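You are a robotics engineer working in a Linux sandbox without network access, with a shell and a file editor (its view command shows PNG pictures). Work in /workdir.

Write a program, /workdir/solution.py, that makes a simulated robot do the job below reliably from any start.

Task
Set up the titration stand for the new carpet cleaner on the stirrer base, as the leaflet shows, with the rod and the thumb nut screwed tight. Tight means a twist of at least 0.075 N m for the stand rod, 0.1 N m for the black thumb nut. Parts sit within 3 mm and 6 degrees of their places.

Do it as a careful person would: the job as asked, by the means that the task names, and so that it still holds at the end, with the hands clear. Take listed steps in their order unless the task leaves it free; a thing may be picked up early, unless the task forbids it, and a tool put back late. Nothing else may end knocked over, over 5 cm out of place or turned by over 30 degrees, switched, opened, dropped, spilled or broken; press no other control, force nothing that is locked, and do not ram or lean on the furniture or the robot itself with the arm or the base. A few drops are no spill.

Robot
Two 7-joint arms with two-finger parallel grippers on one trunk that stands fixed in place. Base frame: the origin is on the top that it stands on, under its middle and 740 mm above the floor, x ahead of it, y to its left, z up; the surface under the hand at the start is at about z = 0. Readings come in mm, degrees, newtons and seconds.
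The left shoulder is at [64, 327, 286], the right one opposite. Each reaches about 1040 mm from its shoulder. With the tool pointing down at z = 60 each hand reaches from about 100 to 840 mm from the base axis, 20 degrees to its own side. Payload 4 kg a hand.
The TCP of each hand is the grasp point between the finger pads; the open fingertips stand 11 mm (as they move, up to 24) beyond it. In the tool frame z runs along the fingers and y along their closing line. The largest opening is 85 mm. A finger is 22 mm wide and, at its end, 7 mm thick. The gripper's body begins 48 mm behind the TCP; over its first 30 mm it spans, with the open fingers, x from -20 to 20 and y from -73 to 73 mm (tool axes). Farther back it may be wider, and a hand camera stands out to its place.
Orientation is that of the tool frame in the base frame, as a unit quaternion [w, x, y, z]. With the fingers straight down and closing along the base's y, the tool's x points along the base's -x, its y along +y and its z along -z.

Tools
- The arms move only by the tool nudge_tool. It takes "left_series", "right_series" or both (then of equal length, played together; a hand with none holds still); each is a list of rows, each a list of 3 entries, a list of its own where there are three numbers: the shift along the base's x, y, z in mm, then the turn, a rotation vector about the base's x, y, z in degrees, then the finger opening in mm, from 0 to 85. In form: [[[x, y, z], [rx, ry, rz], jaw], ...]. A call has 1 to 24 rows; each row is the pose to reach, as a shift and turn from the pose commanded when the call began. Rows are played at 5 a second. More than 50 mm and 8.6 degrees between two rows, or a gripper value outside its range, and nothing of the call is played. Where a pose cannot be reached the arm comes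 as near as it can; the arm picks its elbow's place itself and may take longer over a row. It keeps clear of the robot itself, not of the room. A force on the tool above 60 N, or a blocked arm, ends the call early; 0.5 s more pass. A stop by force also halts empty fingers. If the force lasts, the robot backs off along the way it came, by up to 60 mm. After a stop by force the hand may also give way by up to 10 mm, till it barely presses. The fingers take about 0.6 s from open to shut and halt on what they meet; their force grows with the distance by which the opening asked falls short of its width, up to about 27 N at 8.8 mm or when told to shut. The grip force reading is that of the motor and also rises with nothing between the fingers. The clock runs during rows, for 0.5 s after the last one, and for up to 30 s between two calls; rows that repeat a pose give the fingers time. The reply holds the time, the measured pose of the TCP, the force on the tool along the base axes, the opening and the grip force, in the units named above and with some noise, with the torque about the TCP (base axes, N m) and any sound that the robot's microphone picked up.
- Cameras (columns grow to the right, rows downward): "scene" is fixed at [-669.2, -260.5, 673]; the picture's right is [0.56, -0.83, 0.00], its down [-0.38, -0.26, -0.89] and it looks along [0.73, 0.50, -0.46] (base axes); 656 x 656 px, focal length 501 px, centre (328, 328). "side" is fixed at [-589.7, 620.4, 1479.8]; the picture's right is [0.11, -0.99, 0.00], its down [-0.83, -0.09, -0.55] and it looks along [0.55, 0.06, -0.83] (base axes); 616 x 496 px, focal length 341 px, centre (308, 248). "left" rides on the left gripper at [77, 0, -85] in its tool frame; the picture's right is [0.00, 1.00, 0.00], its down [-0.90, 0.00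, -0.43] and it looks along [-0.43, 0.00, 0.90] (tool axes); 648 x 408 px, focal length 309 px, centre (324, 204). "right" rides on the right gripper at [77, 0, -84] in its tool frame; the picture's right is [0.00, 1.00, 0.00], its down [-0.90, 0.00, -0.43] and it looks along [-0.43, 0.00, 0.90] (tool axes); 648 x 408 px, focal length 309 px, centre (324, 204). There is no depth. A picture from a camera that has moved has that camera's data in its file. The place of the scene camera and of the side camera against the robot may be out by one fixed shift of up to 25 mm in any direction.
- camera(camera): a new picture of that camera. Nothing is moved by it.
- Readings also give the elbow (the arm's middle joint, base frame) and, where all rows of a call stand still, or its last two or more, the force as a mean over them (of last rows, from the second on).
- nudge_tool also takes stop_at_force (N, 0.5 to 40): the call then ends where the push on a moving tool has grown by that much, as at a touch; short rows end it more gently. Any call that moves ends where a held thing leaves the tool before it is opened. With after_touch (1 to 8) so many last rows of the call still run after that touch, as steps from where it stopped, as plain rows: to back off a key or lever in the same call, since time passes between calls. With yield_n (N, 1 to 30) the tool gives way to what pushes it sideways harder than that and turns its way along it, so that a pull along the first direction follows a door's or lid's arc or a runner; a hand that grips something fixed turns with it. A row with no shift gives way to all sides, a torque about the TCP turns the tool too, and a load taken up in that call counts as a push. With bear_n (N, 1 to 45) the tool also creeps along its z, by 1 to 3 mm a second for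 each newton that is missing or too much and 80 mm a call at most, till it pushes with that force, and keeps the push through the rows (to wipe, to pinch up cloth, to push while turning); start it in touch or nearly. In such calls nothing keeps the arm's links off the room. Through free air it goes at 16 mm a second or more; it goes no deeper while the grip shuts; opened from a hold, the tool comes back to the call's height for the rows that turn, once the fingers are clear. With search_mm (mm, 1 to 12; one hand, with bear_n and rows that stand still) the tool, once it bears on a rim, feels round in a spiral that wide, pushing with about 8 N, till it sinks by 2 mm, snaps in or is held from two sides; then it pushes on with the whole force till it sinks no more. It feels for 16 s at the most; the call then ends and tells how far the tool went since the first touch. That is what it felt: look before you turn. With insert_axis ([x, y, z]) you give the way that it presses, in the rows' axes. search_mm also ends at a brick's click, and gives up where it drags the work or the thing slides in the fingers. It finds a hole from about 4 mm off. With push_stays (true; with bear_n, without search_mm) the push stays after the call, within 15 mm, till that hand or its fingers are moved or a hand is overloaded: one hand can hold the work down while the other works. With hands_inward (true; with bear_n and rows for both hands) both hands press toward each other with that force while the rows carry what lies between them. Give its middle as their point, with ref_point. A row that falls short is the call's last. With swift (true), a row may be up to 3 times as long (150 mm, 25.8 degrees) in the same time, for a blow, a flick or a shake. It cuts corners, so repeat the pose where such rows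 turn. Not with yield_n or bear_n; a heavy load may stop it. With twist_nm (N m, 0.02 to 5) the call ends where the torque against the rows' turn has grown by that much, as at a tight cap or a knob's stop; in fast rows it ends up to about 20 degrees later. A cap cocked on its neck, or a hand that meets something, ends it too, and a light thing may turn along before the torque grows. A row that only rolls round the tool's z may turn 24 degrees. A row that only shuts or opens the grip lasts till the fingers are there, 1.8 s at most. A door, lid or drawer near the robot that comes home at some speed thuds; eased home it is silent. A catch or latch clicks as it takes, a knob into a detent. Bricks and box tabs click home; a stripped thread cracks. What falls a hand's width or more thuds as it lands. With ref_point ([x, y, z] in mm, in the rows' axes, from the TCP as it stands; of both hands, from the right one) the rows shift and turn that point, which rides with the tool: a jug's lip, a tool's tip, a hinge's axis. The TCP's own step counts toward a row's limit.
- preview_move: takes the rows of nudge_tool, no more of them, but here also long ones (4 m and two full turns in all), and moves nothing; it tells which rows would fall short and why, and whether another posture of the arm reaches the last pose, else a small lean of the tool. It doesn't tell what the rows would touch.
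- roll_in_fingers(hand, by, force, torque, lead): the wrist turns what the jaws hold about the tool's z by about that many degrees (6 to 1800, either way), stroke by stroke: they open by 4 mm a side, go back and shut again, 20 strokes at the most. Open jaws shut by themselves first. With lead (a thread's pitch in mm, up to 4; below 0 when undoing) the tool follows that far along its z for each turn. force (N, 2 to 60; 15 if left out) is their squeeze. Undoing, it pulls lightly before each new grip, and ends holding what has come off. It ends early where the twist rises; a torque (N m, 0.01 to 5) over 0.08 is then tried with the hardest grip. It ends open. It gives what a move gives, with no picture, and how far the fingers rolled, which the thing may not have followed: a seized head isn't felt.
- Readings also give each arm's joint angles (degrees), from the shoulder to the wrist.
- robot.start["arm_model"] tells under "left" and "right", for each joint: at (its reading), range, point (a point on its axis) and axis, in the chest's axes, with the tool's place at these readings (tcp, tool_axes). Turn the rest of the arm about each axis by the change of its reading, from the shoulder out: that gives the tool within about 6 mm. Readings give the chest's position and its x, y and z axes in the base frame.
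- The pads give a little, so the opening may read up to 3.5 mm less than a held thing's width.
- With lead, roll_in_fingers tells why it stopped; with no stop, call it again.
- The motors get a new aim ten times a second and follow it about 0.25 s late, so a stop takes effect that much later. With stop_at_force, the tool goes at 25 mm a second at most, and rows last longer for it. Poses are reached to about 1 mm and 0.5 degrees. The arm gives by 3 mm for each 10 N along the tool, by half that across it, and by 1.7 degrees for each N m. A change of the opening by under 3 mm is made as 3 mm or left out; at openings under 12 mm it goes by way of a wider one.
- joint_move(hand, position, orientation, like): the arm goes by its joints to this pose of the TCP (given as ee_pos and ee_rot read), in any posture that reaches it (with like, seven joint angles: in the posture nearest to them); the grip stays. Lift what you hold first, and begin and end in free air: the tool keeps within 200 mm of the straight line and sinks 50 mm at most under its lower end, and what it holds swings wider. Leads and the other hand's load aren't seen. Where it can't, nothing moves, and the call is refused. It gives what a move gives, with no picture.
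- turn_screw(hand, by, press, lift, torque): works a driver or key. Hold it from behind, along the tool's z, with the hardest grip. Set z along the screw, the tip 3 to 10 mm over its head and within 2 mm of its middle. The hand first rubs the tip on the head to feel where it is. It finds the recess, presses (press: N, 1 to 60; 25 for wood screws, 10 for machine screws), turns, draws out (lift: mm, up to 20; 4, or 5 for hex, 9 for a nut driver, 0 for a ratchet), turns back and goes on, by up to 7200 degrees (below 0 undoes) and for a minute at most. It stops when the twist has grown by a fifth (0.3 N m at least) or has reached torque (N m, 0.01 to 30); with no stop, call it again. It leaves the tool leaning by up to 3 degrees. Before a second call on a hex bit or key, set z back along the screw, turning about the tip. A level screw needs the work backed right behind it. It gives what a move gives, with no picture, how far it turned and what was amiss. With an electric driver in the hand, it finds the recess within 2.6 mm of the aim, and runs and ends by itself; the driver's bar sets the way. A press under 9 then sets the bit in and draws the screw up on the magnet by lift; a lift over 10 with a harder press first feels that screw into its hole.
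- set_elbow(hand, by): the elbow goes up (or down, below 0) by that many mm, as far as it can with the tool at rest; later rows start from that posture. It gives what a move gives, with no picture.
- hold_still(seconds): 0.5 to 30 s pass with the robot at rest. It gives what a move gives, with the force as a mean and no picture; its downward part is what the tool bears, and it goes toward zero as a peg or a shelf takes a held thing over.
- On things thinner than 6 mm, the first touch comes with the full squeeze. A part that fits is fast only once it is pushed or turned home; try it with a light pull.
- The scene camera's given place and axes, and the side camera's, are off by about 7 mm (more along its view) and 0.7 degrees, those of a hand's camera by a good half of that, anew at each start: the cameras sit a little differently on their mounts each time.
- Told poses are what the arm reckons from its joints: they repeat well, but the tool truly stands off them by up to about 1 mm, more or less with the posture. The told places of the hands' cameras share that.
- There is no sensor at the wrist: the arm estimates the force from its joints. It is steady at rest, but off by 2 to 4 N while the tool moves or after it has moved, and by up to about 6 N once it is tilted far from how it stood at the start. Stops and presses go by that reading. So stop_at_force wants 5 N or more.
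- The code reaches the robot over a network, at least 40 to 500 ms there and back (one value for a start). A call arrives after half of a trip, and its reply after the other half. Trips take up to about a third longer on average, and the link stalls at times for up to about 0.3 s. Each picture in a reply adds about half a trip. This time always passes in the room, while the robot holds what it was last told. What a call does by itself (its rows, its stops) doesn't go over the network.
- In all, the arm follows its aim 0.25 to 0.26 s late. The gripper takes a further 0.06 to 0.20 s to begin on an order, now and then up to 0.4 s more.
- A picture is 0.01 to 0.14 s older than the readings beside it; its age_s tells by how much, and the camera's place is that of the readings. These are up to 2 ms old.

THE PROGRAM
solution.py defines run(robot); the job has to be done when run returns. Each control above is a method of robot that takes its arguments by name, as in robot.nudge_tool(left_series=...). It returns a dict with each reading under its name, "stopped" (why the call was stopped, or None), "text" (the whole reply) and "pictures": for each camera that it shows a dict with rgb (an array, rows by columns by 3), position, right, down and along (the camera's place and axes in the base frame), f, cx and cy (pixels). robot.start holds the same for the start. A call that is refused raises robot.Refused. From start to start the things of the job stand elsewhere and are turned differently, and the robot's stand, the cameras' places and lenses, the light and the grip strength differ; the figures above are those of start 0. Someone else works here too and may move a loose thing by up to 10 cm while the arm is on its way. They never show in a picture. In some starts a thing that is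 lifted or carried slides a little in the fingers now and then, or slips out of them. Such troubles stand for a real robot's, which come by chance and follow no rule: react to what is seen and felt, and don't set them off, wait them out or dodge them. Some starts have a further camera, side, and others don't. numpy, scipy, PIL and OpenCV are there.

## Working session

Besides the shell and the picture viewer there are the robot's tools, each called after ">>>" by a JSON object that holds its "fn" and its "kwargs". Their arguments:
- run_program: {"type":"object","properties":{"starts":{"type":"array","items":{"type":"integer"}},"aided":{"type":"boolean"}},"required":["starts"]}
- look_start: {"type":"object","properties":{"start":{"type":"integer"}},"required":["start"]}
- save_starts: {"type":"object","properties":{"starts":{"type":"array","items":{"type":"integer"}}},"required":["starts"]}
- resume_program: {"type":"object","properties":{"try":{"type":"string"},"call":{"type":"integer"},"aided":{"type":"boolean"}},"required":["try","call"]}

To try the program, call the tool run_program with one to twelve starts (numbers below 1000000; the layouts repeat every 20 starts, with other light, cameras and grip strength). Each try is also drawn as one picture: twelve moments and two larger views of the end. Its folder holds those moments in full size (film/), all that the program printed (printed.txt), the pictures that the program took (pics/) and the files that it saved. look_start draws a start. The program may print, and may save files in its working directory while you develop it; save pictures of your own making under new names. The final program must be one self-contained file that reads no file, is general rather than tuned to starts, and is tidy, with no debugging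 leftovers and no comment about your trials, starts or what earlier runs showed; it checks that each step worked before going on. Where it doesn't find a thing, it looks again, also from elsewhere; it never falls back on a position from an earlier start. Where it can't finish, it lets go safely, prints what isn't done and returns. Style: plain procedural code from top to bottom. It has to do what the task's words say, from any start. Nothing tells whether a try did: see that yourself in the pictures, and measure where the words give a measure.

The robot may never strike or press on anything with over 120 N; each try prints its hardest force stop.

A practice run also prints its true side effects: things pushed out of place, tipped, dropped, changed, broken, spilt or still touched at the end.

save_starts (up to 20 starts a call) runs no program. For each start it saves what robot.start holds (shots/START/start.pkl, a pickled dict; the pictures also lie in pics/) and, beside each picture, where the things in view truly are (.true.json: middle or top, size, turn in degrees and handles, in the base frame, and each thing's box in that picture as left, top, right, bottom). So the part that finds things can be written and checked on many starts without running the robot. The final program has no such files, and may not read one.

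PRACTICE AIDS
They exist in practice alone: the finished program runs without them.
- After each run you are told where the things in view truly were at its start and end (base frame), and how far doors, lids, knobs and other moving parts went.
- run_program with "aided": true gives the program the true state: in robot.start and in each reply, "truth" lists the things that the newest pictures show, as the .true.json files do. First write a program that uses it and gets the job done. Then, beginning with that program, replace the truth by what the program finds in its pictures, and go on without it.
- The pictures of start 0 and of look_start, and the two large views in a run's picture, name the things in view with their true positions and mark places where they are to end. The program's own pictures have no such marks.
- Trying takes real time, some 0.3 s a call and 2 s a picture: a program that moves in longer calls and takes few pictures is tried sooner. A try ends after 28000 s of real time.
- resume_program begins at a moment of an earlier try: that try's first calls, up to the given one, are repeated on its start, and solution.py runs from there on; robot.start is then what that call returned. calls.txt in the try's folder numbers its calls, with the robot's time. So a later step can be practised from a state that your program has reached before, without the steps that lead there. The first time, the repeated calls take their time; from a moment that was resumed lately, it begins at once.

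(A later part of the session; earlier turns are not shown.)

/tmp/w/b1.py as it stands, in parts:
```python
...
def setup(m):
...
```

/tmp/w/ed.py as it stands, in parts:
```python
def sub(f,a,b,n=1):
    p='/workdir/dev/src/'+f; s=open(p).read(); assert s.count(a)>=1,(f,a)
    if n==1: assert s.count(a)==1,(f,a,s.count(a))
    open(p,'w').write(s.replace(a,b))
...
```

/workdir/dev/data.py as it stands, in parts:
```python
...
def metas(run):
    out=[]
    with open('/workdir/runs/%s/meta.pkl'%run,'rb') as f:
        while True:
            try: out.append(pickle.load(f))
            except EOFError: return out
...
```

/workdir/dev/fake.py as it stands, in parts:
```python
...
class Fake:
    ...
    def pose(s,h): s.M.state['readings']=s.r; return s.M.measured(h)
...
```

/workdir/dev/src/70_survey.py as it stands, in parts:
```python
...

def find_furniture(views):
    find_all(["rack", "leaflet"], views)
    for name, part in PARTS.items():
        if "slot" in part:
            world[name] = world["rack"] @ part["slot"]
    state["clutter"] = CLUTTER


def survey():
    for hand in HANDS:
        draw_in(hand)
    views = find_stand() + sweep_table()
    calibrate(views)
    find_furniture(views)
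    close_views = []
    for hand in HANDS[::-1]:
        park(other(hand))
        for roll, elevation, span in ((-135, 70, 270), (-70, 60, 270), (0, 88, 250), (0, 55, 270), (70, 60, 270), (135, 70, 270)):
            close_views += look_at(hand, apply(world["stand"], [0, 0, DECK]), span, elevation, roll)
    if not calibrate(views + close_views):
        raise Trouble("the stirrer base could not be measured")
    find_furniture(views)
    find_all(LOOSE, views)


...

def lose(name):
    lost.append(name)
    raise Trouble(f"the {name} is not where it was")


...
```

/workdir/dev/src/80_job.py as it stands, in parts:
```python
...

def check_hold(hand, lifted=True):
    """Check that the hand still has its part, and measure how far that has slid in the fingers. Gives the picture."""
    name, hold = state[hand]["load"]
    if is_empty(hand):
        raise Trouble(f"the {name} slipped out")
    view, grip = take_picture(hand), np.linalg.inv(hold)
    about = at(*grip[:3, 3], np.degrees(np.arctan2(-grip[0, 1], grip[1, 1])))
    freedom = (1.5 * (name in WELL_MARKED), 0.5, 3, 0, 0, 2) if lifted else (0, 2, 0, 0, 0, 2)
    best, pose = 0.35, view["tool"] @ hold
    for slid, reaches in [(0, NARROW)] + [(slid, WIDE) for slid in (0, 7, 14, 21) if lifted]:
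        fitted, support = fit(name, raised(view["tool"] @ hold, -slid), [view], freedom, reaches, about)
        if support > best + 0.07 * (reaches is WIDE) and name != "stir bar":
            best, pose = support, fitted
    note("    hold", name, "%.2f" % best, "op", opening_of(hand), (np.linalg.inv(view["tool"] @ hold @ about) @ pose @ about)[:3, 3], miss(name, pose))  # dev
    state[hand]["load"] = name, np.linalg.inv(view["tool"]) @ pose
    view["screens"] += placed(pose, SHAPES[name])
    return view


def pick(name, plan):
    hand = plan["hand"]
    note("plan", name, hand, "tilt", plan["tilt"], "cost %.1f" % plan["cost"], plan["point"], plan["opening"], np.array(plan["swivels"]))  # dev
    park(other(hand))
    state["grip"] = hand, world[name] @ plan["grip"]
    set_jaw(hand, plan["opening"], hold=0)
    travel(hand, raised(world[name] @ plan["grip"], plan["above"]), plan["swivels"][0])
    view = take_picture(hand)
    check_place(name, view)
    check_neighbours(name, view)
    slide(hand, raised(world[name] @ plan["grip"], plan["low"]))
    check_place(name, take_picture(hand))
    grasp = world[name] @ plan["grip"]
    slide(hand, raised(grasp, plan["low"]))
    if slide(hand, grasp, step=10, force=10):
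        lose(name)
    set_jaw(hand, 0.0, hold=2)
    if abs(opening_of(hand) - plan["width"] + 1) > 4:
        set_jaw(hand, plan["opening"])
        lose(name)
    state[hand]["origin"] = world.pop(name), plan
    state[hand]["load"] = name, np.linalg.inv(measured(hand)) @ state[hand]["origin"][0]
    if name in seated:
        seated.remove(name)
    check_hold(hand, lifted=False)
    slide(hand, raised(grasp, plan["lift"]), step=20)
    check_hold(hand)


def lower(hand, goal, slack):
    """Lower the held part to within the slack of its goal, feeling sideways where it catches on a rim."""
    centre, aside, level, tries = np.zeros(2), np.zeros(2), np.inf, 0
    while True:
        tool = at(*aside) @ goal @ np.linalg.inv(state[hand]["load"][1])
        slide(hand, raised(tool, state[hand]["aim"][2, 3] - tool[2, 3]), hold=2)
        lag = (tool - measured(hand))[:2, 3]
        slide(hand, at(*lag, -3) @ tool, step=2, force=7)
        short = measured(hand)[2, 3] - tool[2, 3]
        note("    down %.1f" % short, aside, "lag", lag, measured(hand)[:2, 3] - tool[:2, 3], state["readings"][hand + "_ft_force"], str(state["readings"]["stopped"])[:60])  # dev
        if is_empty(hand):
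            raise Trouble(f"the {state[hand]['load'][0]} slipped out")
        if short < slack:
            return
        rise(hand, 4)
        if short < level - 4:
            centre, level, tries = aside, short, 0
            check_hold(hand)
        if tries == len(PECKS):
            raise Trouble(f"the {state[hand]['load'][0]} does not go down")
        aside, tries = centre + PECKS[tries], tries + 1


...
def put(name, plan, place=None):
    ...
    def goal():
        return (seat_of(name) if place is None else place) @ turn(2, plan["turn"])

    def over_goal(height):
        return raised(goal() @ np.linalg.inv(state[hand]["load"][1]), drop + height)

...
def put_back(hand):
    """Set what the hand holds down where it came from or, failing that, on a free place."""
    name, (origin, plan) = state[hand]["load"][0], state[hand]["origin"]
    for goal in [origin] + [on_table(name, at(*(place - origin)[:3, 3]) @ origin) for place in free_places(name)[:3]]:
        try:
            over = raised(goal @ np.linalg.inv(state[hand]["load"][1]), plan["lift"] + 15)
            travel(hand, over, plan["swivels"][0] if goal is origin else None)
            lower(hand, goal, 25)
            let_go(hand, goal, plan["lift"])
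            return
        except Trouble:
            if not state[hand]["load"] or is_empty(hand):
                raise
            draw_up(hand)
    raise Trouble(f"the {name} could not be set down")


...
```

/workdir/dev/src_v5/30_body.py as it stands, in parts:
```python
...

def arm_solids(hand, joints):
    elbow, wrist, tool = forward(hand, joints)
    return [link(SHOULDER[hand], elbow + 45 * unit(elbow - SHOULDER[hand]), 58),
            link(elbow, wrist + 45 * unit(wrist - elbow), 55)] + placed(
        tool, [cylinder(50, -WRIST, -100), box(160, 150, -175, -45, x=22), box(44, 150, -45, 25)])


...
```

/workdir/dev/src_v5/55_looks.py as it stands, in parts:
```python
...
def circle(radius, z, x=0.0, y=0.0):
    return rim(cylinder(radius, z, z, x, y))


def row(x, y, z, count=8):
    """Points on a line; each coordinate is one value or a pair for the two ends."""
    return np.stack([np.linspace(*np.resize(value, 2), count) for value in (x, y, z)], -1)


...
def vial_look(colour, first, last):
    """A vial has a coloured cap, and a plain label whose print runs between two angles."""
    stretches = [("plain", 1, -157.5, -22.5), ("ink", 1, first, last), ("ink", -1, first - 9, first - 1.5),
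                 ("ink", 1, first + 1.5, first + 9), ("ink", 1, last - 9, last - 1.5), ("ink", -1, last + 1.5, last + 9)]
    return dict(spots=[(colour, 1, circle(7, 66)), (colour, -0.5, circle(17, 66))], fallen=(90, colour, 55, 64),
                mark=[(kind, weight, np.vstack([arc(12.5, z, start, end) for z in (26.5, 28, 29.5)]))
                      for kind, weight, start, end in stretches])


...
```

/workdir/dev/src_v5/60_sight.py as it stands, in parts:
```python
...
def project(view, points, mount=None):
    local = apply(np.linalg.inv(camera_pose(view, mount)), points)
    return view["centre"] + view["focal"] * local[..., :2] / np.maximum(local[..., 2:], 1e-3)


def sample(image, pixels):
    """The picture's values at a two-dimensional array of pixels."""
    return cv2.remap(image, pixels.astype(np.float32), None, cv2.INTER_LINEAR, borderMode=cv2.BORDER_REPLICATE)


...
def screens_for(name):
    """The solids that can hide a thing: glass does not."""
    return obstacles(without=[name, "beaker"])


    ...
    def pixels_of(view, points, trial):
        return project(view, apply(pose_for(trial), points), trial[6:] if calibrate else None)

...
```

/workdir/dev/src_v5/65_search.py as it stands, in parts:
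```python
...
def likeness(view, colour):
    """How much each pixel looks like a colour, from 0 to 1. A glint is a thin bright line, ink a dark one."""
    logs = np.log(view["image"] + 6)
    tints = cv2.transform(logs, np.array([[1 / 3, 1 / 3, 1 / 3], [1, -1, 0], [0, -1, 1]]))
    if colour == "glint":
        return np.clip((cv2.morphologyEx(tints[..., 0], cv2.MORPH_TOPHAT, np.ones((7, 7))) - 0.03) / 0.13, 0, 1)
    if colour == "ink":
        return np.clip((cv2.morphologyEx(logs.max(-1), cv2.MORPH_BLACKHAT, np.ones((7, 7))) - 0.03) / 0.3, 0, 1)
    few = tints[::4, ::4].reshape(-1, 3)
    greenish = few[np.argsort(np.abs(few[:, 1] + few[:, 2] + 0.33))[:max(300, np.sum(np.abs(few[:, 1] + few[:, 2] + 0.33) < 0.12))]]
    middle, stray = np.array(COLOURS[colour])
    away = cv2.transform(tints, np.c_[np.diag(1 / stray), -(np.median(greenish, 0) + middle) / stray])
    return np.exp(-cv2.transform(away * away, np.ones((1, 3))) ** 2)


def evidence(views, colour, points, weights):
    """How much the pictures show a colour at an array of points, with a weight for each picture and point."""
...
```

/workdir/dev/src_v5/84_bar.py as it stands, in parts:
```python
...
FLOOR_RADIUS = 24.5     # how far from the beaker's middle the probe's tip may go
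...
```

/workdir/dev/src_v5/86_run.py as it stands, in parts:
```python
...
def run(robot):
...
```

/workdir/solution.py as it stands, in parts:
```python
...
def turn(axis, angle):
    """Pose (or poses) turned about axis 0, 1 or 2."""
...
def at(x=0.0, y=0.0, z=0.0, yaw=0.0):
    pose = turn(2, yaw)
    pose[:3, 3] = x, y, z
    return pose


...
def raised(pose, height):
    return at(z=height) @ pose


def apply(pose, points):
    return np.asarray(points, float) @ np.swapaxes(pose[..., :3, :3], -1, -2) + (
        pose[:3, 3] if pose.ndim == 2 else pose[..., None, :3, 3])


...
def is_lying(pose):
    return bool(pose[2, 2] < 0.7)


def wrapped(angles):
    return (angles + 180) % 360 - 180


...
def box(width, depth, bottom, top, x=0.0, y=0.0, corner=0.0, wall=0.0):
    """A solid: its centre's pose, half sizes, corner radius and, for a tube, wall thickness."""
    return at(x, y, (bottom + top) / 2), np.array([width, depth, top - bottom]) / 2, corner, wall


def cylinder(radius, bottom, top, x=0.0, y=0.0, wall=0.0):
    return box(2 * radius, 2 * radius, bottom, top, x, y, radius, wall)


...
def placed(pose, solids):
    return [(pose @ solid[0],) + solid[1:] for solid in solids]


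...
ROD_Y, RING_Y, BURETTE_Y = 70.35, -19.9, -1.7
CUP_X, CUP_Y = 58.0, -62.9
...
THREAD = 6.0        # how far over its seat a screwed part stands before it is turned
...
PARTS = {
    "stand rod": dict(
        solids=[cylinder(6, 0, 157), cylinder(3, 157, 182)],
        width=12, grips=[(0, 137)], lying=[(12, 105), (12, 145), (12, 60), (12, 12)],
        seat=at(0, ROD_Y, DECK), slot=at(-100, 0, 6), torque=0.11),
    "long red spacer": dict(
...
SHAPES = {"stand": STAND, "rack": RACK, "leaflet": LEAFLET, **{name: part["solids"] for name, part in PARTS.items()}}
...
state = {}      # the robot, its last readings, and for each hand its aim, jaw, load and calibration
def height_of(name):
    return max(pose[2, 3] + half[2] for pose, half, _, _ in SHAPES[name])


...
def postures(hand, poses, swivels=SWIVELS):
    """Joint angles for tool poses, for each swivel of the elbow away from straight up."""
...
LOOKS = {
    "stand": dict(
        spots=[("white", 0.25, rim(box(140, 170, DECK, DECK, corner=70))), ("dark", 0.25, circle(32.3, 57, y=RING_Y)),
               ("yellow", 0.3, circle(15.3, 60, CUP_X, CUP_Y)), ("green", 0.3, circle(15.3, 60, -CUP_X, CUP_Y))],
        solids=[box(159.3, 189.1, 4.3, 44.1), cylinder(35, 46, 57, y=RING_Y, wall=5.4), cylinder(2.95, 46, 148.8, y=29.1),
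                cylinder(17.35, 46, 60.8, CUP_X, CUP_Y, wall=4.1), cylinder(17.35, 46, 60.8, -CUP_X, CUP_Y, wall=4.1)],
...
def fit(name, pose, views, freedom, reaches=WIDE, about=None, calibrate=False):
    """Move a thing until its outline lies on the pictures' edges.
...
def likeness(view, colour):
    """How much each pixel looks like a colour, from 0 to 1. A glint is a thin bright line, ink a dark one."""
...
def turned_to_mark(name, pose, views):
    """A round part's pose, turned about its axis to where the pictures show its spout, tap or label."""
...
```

```bash
cd /workdir; grep -v '# dev$' -h dev/src/[1-8]*.py >/dev/null; for f in dev/src/[1-8]*.py; do awk -v f=$(basename $f) 'length>120 && !/# dev$/{print f":"FNR": "$0}' $f; done
```

```text
30_body.py:71:     shoulder = np.where(np.abs(shoulder[..., 2:]) > 90, wrapped(shoulder * [1, -1, 1] + 180 * np.array([1, 0, 1])), shoulder)
40_move.py:117:     effort = np.linalg.norm((nodes[:, None] - nodes) * [1, 1, 0.6, 1, 0.4, 0.4, 0.3], axis=-1) + 20 * (1 - np.eye(len(nodes)))
50_plan.py:106:     return upright + [at(*place[:3, 3], yaw) @ centred for place in places[:4] for yaw in (0, 60, -60) if is_lying(centred)]
55_looks.py:48:                  ("ink", 1, first + 1.5, first + 9), ("ink", 1, last - 9, last - 1.5), ("ink", -1, last + 1.5, last + 9)]
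55_looks.py:62:         solids=[box(159.3, 189.1, 4.3, 44.1), cylinder(35, 46, 57, y=RING_Y, wall=5.4), cylinder(2.95, 46, 148.8, y=29.1),
55_looks.py:71:         + [("white", weight, row(x, (25, 45), 50)) for x, weight in ((-218, -0.2), (-202, 0.25), (202, 0.25), (218, -0.2))],
55_looks.py:72:         solids=[], lines=list(apply(turn(0, -27.0), [row(-210, 0, (0, 297)), row(210, 0, (0, 297)), row((-210, 210), 0, 0)]))),
55_looks.py:98:     "burette": dict(fallen=(92, "green", 40, 52), mark=[("green", 1, row(0, (10, 17), 44.5)), ("green", -1, row(0, (21, 24), 44.5))]),
55_looks.py:107:         solids=[cylinder(18.2, 38.6, 48.1), cylinder(3, 0, 18)], lines=[circle(16.5, 48.1)], fallen=(67, "blue", 15, 42)),
60_sight.py:9:     before, after = (np.stack([np.interp((np.arange(count) + share) * run[-1] / count, run, axis) for axis in line.T], -1)
60_sight.py:39:     return dict(hand=hand, pose=pose, tool=tool, focal=picture["f"], centre=np.array([picture["cx"], picture["cy"]]) - 0.5,
60_sight.py:110:     return np.linalg.inv(pose) @ at(*apply(pose, [0, 0, height_of(name) / 2]), np.degrees(np.arctan2(pose[1, 2], pose[0, 2])))
60_sight.py:146:             rows.append(np.stack([((pixels_of(view, points[:, :3], change + 0.01 * step) - pixels) * normals).sum(1) / 0.01
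65_search.py:14:     greenish = few[np.argsort(np.abs(few[:, 1] + few[:, 2] + 0.33))[:max(300, np.sum(np.abs(few[:, 1] + few[:, 2] + 0.33) < 0.12))]]
65_search.py:65:     solids = screens_for(name) + ([] if name == "beaker" else placed(pose, [solid for solid in SHAPES[name] if solid[2]]))
65_search.py:71:         score = score + weight * evidence(views, colour, points[None], weights)[0, index.reshape(len(turns), -1)].mean(1)
70_survey.py:119:         for roll, elevation, span in ((-135, 70, 270), (-70, 60, 270), (0, 88, 250), (0, 55, 270), (70, 60, 270), (135, 70, 270)):
80_job.py:87:     """The head has some play on the stand, and a part that goes into it can push it round: draw it back by that part."""
84_bar.py:16:     inner, outer = (sample(brightness, project(view, apply(poses, edge[:, :3] + side * inward))) for side in (0.8, -0.8))
84_bar.py:74:         gaps = [gap for gap in np.arange(3.5, -2.6, -1) if np.linalg.norm(apply(bar, point - way * gap) - centre) < FLOOR_RADIUS]
84_bar.py:80:             cost = np.hypot(off, askew / 3) + max(0.0, 1.5 - gaps[0]) + 2 * (np.linalg.norm(ends - own_seat, axis=1).min() < 4)
84_bar.py:96:         return at(*(tip - goal[:3, 3])[:2], height) @ goal @ turn(2, plan["turn"]) @ np.linalg.inv(state[hand]["load"][1])
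86_run.py:40:     return np.linalg.norm(off[:2]) < 3 and off[2] < 4 + THREAD * ("torque" in PARTS[name]) and askew < (5 if name == "beaker" else 3.5)
```

```bash
cd /tmp/w; cat > e42.py <<'EOF'
from ed import *
sub('30_body.py','''    shoulder = np.where(np.abs(shoulder[..., 2:]) > 90, wrapped(shoulder * [1, -1, 1] + 180 * np.array([1, 0, 1])), shoulder)
''','''    shoulder = np.where(np.abs(shoulder[..., 2:]) > 90, wrapped(shoulder * [1, -1, 1] + [180, 0, 180]), shoulder)
''')
sub('40_move.py','''    effort = np.linalg.norm((nodes[:, None] - nodes) * [1, 1, 0.6, 1, 0.4, 0.4, 0.3], axis=-1) + 20 * (1 - np.eye(len(nodes)))
''','''    effort = np.linalg.norm((nodes[:, None] - nodes) * [1, 1, 0.6, 1, 0.4, 0.4, 0.3], axis=-1)
    effort += 20 * (1 - np.eye(len(nodes)))
''')
sub('50_plan.py','''    return upright + [at(*place[:3, 3], yaw) @ centred for place in places[:4] for yaw in (0, 60, -60) if is_lying(centred)]
''','''    lying = [at(*place[:3, 3], yaw) @ centred for place in places[:4] for yaw in (0, 60, -60) if is_lying(centred)]
    return upright + lying
''')
sub('55_looks.py','''    stretches = [("plain", 1, -157.5, -22.5), ("ink", 1, first, last), ("ink", -1, first - 9, first - 1.5),
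                 ("ink", 1, first + 1.5, first + 9), ("ink", 1, last - 9, last - 1.5), ("ink", -1, last + 1.5, last + 9)]
''','''    stretches = [("plain", 1, -157.5, -22.5), ("ink", 1, first, last),
                 ("ink", -1, first - 9, first - 1.5), ("ink", 1, first + 1.5, first + 9),
                 ("ink", 1, last - 9, last - 1.5), ("ink", -1, last + 1.5, last + 9)]
''')
sub('55_looks.py','''        solids=[box(159.3, 189.1, 4.3, 44.1), cylinder(35, 46, 57, y=RING_Y, wall=5.4), cylinder(2.95, 46, 148.8, y=29.1),
                cylinder(17.35, 46, 60.8, CUP_X, CUP_Y, wall=4.1), cylinder(17.35, 46, 60.8, -CUP_X, CUP_Y, wall=4.1)],
''','''        solids=[box(159.3, 189.1, 4.3, 44.1), cylinder(35, 46, 57, y=RING_Y, wall=5.4),
                cylinder(2.95, 46, 148.8, y=29.1),
                cylinder(17.35, 46, 60.8, CUP_X, CUP_Y, wall=4.1), cylinder(17.35, 46, 60.8, -CUP_X, CUP_Y, wall=4.1)],
''')
sub('55_looks.py','''        + [("white", weight, row(x, (25, 45), 50)) for x, weight in ((-218, -0.2), (-202, 0.25), (202, 0.25), (218, -0.2))],
        solids=[], lines=list(apply(turn(0, -27.0), [row(-210, 0, (0, 297)), row(210, 0, (0, 297)), row((-210, 210), 0, 0)]))),
''','''        + [("white", weight, row(x, (25, 45), 50))
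           for x, weight in ((-218, -0.2), (-202, 0.25), (202, 0.25), (218, -0.2))],
        lines=list(apply(turn(0, -27.0), [row(-210, 0, (0, 297)), row(210, 0, (0, 297)), row((-210, 210), 0, 0)])),
        solids=[]),
''')
sub('55_looks.py','''    "burette": dict(fallen=(92, "green", 40, 52), mark=[("green", 1, row(0, (10, 17), 44.5)), ("green", -1, row(0, (21, 24), 44.5))]),
''','''    "burette": dict(
        mark=[("green", 1, row(0, (10, 17), 44.5)), ("green", -1, row(0, (21, 24), 44.5))],
        fallen=(92, "green", 40, 52)),
''')
sub('55_looks.py','''lines=[circle(16.5, 48.1)], fallen=(67, "blue", 15, 42)),''','''lines=[circle(16.5, 48.1)],
        fallen=(67, "blue", 15, 42)),''')
sub('60_sight.py','''    before, after = (np.stack([np.interp((np.arange(count) + share) * run[-1] / count, run, axis) for axis in line.T], -1)
                     for share in (0.49, 0.51))
''','''    stops = [(np.arange(count) + share) * run[-1] / count for share in (0.49, 0.51)]
    before, after = (np.stack([np.interp(stop, run, axis) for axis in line.T], -1) for stop in stops)
''')
sub('60_sight.py','''    return dict(hand=hand, pose=pose, tool=tool, focal=picture["f"], centre=np.array([picture["cx"], picture["cy"]]) - 0.5,
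''','''    return dict(hand=hand, pose=pose, tool=tool,
                focal=picture["f"], centre=np.array([picture["cx"], picture["cy"]]) - 0.5,
''')
sub('60_sight.py','''    return np.linalg.inv(pose) @ at(*apply(pose, [0, 0, height_of(name) / 2]), np.degrees(np.arctan2(pose[1, 2], pose[0, 2])))
''','''    middle = apply(pose, [0, 0, height_of(name) / 2])
    return np.linalg.inv(pose) @ at(*middle, np.degrees(np.arctan2(pose[1, 2], pose[0, 2])))
''')
sub('60_sight.py','''            rows.append(np.stack([((pixels_of(view, points[:, :3], change + 0.01 * step) - pixels) * normals).sum(1) / 0.01
                                  for step in np.eye(len(change))[free]], -1))
''','''            moved = [pixels_of(view, points[:, :3], change + 0.01 * step) for step in np.eye(len(change))[free]]
            rows.append(((np.array(moved) - pixels) * normals).sum(-1).T / 0.01)
''')
sub('65_search.py','''    greenish = few[np.argsort(np.abs(few[:, 1] + few[:, 2] + 0.33))[:max(300, np.sum(np.abs(few[:, 1] + few[:, 2] + 0.33) < 0.12))]]
''','''    off_green = np.abs(few[:, 1] + few[:, 2] + 0.33)
    table = np.median(few[np.argsort(off_green)[:max(300, np.sum(off_green < 0.12))]], 0)
''')
sub('65_search.py','-(np.median(greenish, 0) + middle)','-(table + middle)')
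sub('65_search.py','''    solids = screens_for(name) + ([] if name == "beaker" else placed(pose, [solid for solid in SHAPES[name] if solid[2]]))
''','''    solids = screens_for(name) + placed(pose, [solid for solid in SHAPES[name] if solid[2] and name != "beaker"])
''')
sub('65_search.py','''        score = score + weight * evidence(views, colour, points[None], weights)[0, index.reshape(len(turns), -1)].mean(1)
''','''        shown = evidence(views, colour, points[None], weights)[0]
        score = score + weight * shown[index.reshape(len(turns), -1)].mean(1)
''')
sub('70_survey.py','''        for roll, elevation, span in ((-135, 70, 270), (-70, 60, 270), (0, 88, 250), (0, 55, 270), (70, 60, 270), (135, 70, 270)):
''','''        for roll, elevation, span in ORBIT:
''')
sub('70_survey.py','''AHEAD = ''','''# Rolls, elevations and distances from which each hand camera looks at the stand.
ORBIT = [(-135, 70, 270), (-70, 60, 270), (0, 88, 250), (0, 55, 270), (70, 60, 270), (135, 70, 270)]
AHEAD = ''')
sub('80_job.py','''    """The head has some play on the stand, and a part that goes into it can push it round: draw it back by that part."""''','''    """The head has some play, and a part that goes into it can push it round: draw it back by that part."""''')
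sub('84_bar.py','''    inner, outer = (sample(brightness, project(view, apply(poses, edge[:, :3] + side * inward))) for side in (0.8, -0.8))
''','''    inner, outer = (sample(brightness, project(view, apply(poses, edge[:, :3] + side * inward)))
                    for side in (0.8, -0.8))
''')
sub('84_bar.py','''        gaps = [gap for gap in np.arange(3.5, -2.6, -1) if np.linalg.norm(apply(bar, point - way * gap) - centre) < FLOOR_RADIUS]
''','''        gaps = [gap for gap in np.arange(3.5, -2.6, -1)
                if np.linalg.norm(apply(bar, point - way * gap) - centre) < FLOOR_RADIUS]
''')
sub('84_bar.py','''            cost = np.hypot(off, askew / 3) + max(0.0, 1.5 - gaps[0]) + 2 * (np.linalg.norm(ends - own_seat, axis=1).min() < 4)
''','''            cost = np.hypot(off, askew / 3) + max(0.0, 1.5 - gaps[0])
            cost += 2 * (np.linalg.norm(ends - own_seat, axis=1).min() < 4)
''')
sub('84_bar.py','''        return at(*(tip - goal[:3, 3])[:2], height) @ goal @ turn(2, plan["turn"]) @ np.linalg.inv(state[hand]["load"][1])
''','''        return tool_to_place(hand, at(*(tip - goal[:3, 3])[:2], height) @ goal @ turn(2, plan["turn"]))
''')
sub('86_run.py','''    return np.linalg.norm(off[:2]) < 3 and off[2] < 4 + THREAD * ("torque" in PARTS[name]) and askew < (5 if name == "beaker" else 3.5)
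''','''    is_down = off[2] < 4 + THREAD * ("torque" in PARTS[name])
    return is_down and np.linalg.norm(off[:2]) < 3 and askew < (5 if name == "beaker" else 3.5)
''')
sub('80_job.py','''def check_hold(''','''def tool_to_place(hand, pose):
    """The tool's pose that brings the held part to a pose."""
    return pose @ np.linalg.inv(state[hand]["load"][1])


def check_hold(''')
sub('80_job.py','''tool = at(*aside) @ goal @ np.linalg.inv(state[hand]["load"][1])''','''tool = tool_to_place(hand, at(*aside) @ goal)''')
sub('80_job.py','''raised(goal() @ np.linalg.inv(state[hand]["load"][1]), drop + height)''','''raised(tool_to_place(hand, goal()), drop + height)''')
sub('80_job.py','''raised(goal @ np.linalg.inv(state[hand]["load"][1]), plan["lift"] + 15)''','''raised(tool_to_place(hand, goal), plan["lift"] + 15)''')
sub('80_job.py','''def pick(name, plan):
''','''def pick(name, plan):
    """Come down over a part in stages, checking its place on the way; grip it and lift it clear."""
''')
sub('70_survey.py','''def survey():
''','''def survey():
    """Find the stand, calibrate both hand cameras on it, and find everything else on the table."""
''')
sub('70_survey.py','''def lose(name):
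''','''def lose(name):
    """Note that a thing has to be looked for, and break off the step."""
''')
sub('70_survey.py','''def find_furniture(views):
''','''def find_furniture(views):
    """Find the rack, and with it the parts in its slots, and the leaflet."""
''')
sub('30_body.py','''def arm_solids(hand, joints):
''','''def arm_solids(hand, joints):
    """The solids of an arm: upper arm, forearm and hand."""
''')
EOF
python3 e42.py; cd /workdir; cp solution.py /tmp/w/sol_before.py; sh dev/build.sh final; awk 'length>120{print FILENAME": "FNR": "length}' solution.py; cat /workdir/dev/off.py | head -30; cat /tmp/t9.py | head -40
```

```text
1747 /workdir/solution.py
# offline helpers: load the sources into one namespace
import sys,glob,types,json,pickle,numpy as np
sys.path.insert(0,'/workdir/dev')
from truth import truth,start
np.set_printoptions(precision=2,suppress=True,linewidth=170)
def load(skip=('9',)):
    M=types.ModuleType('sol')
    for f in sorted(glob.glob('/workdir/dev/src/*.py')):
        if not f.split('/')[-1].startswith(skip): exec(compile(open(f).read(),f,'exec'),M.__dict__)
    return M
NAMES={'titration beaker':'beaker','large stir bar':'stir bar','long red spacer':'long red spacer','short black spacer':'short black spacer','electrode head':'electrode head','plug-head pH electrode':'pH electrode','temperature probe':'temperature probe','short burette':'burette','burette arm':'burette arm','burette funnel':'funnel','green cleaner vial':'green vial','yellow cleaner vial':'yellow vial','stand rod':'stand rod','black thumb nut':'thumb nut','leaflet':'leaflet','titration stirrer base':'stand'}
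def pose_of(M,t):
    n=NAMES[t['name']]; T=M.at(t['centre'][0],t['centre'][1],t['foot_top_z'][0],t['yaw'])
    return T@M.at(y={'stand':6.5,'burette':-4.5,'leaflet':-96.5}.get(n,0))
def true_world(M,things):
    W={NAMES[t['name']]:pose_of(M,t) for t in things if t['name'] in NAMES and 'centre' in t}
    if 'stand' in W: W['rack']=W['stand']@M.at(250,40)
    return W
import sys; sys.path.insert(0,'/workdir/dev')
from pv import *
M=load(); M.note=print
for r in RUNS[:20][int(sys.argv[1])::2]:
    setup(M); M.seated.clear(); M.world.update(tw(M,sv(r))); o=[]; t=time.time()
    for n in M.PARTS:
        p=M.plan_to_seat(n)
        if p is None:
            try:
                mv,q,place=M.plan_making_way(n); M.world[mv]=place@M.turn(2,q['turn']); o.append('[WAY %s %.0f]'%(mv,q['cost'])); p=M.plan_to_seat(n)
            except M.Trouble: pass
        o.append('%s:%s'%(n.split()[-1][:4],'%s%.0f/%d%s%s'%(p['hand'][0],p['cost'],p['tilt'],'y%d'%p['point'][0] if p['point'][0] else '','n' if p['opening']<M.PARTS[n]['width']+10 else '') if p else 'NONE'))
        M.world[n]=M.seat_of(n); M.seated.append(n)
    print(r[9:],*o,'%.0fs'%(time.time()-t),flush=True)
```

```bash
cd /tmp/w; cat > eq.py <<'EOF'
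import b1, types
from b1 import *
def mod(p):
    m=types.ModuleType('x'); exec(open(p).read(),m.__dict__); return m
A,B=mod('/tmp/w/sol_before.py'),mod('/workdir/solution.py')
ms=metas('031_start45'); worst=0
for m in ms[40::23]:
    out=[]
    for X in (A,B):
        b1.M=X; v=b1.setup(m); o=[]
        o.append(X.likeness(v,'white').ravel()[::50]); o.append(X.postures(m['hand'],m['tool']).ravel())
        for n in m['world']:
            if n in X.LOOKS:
                p,s=X.fit(n,m['world'][n],[v],X.FLAT); o+= [p.ravel(),[np.nan_to_num(s)]]
                if 'mark' in X.LOOKS[n]: o.append(X.turned_to_mark(n,p,[v]).ravel())
        out.append(np.concatenate(o))
    worst=max(worst,np.abs(out[0]-out[1]).max())
print(worst)
EOF
python3 eq.py
```

```text
5.189804141991772e-11
```

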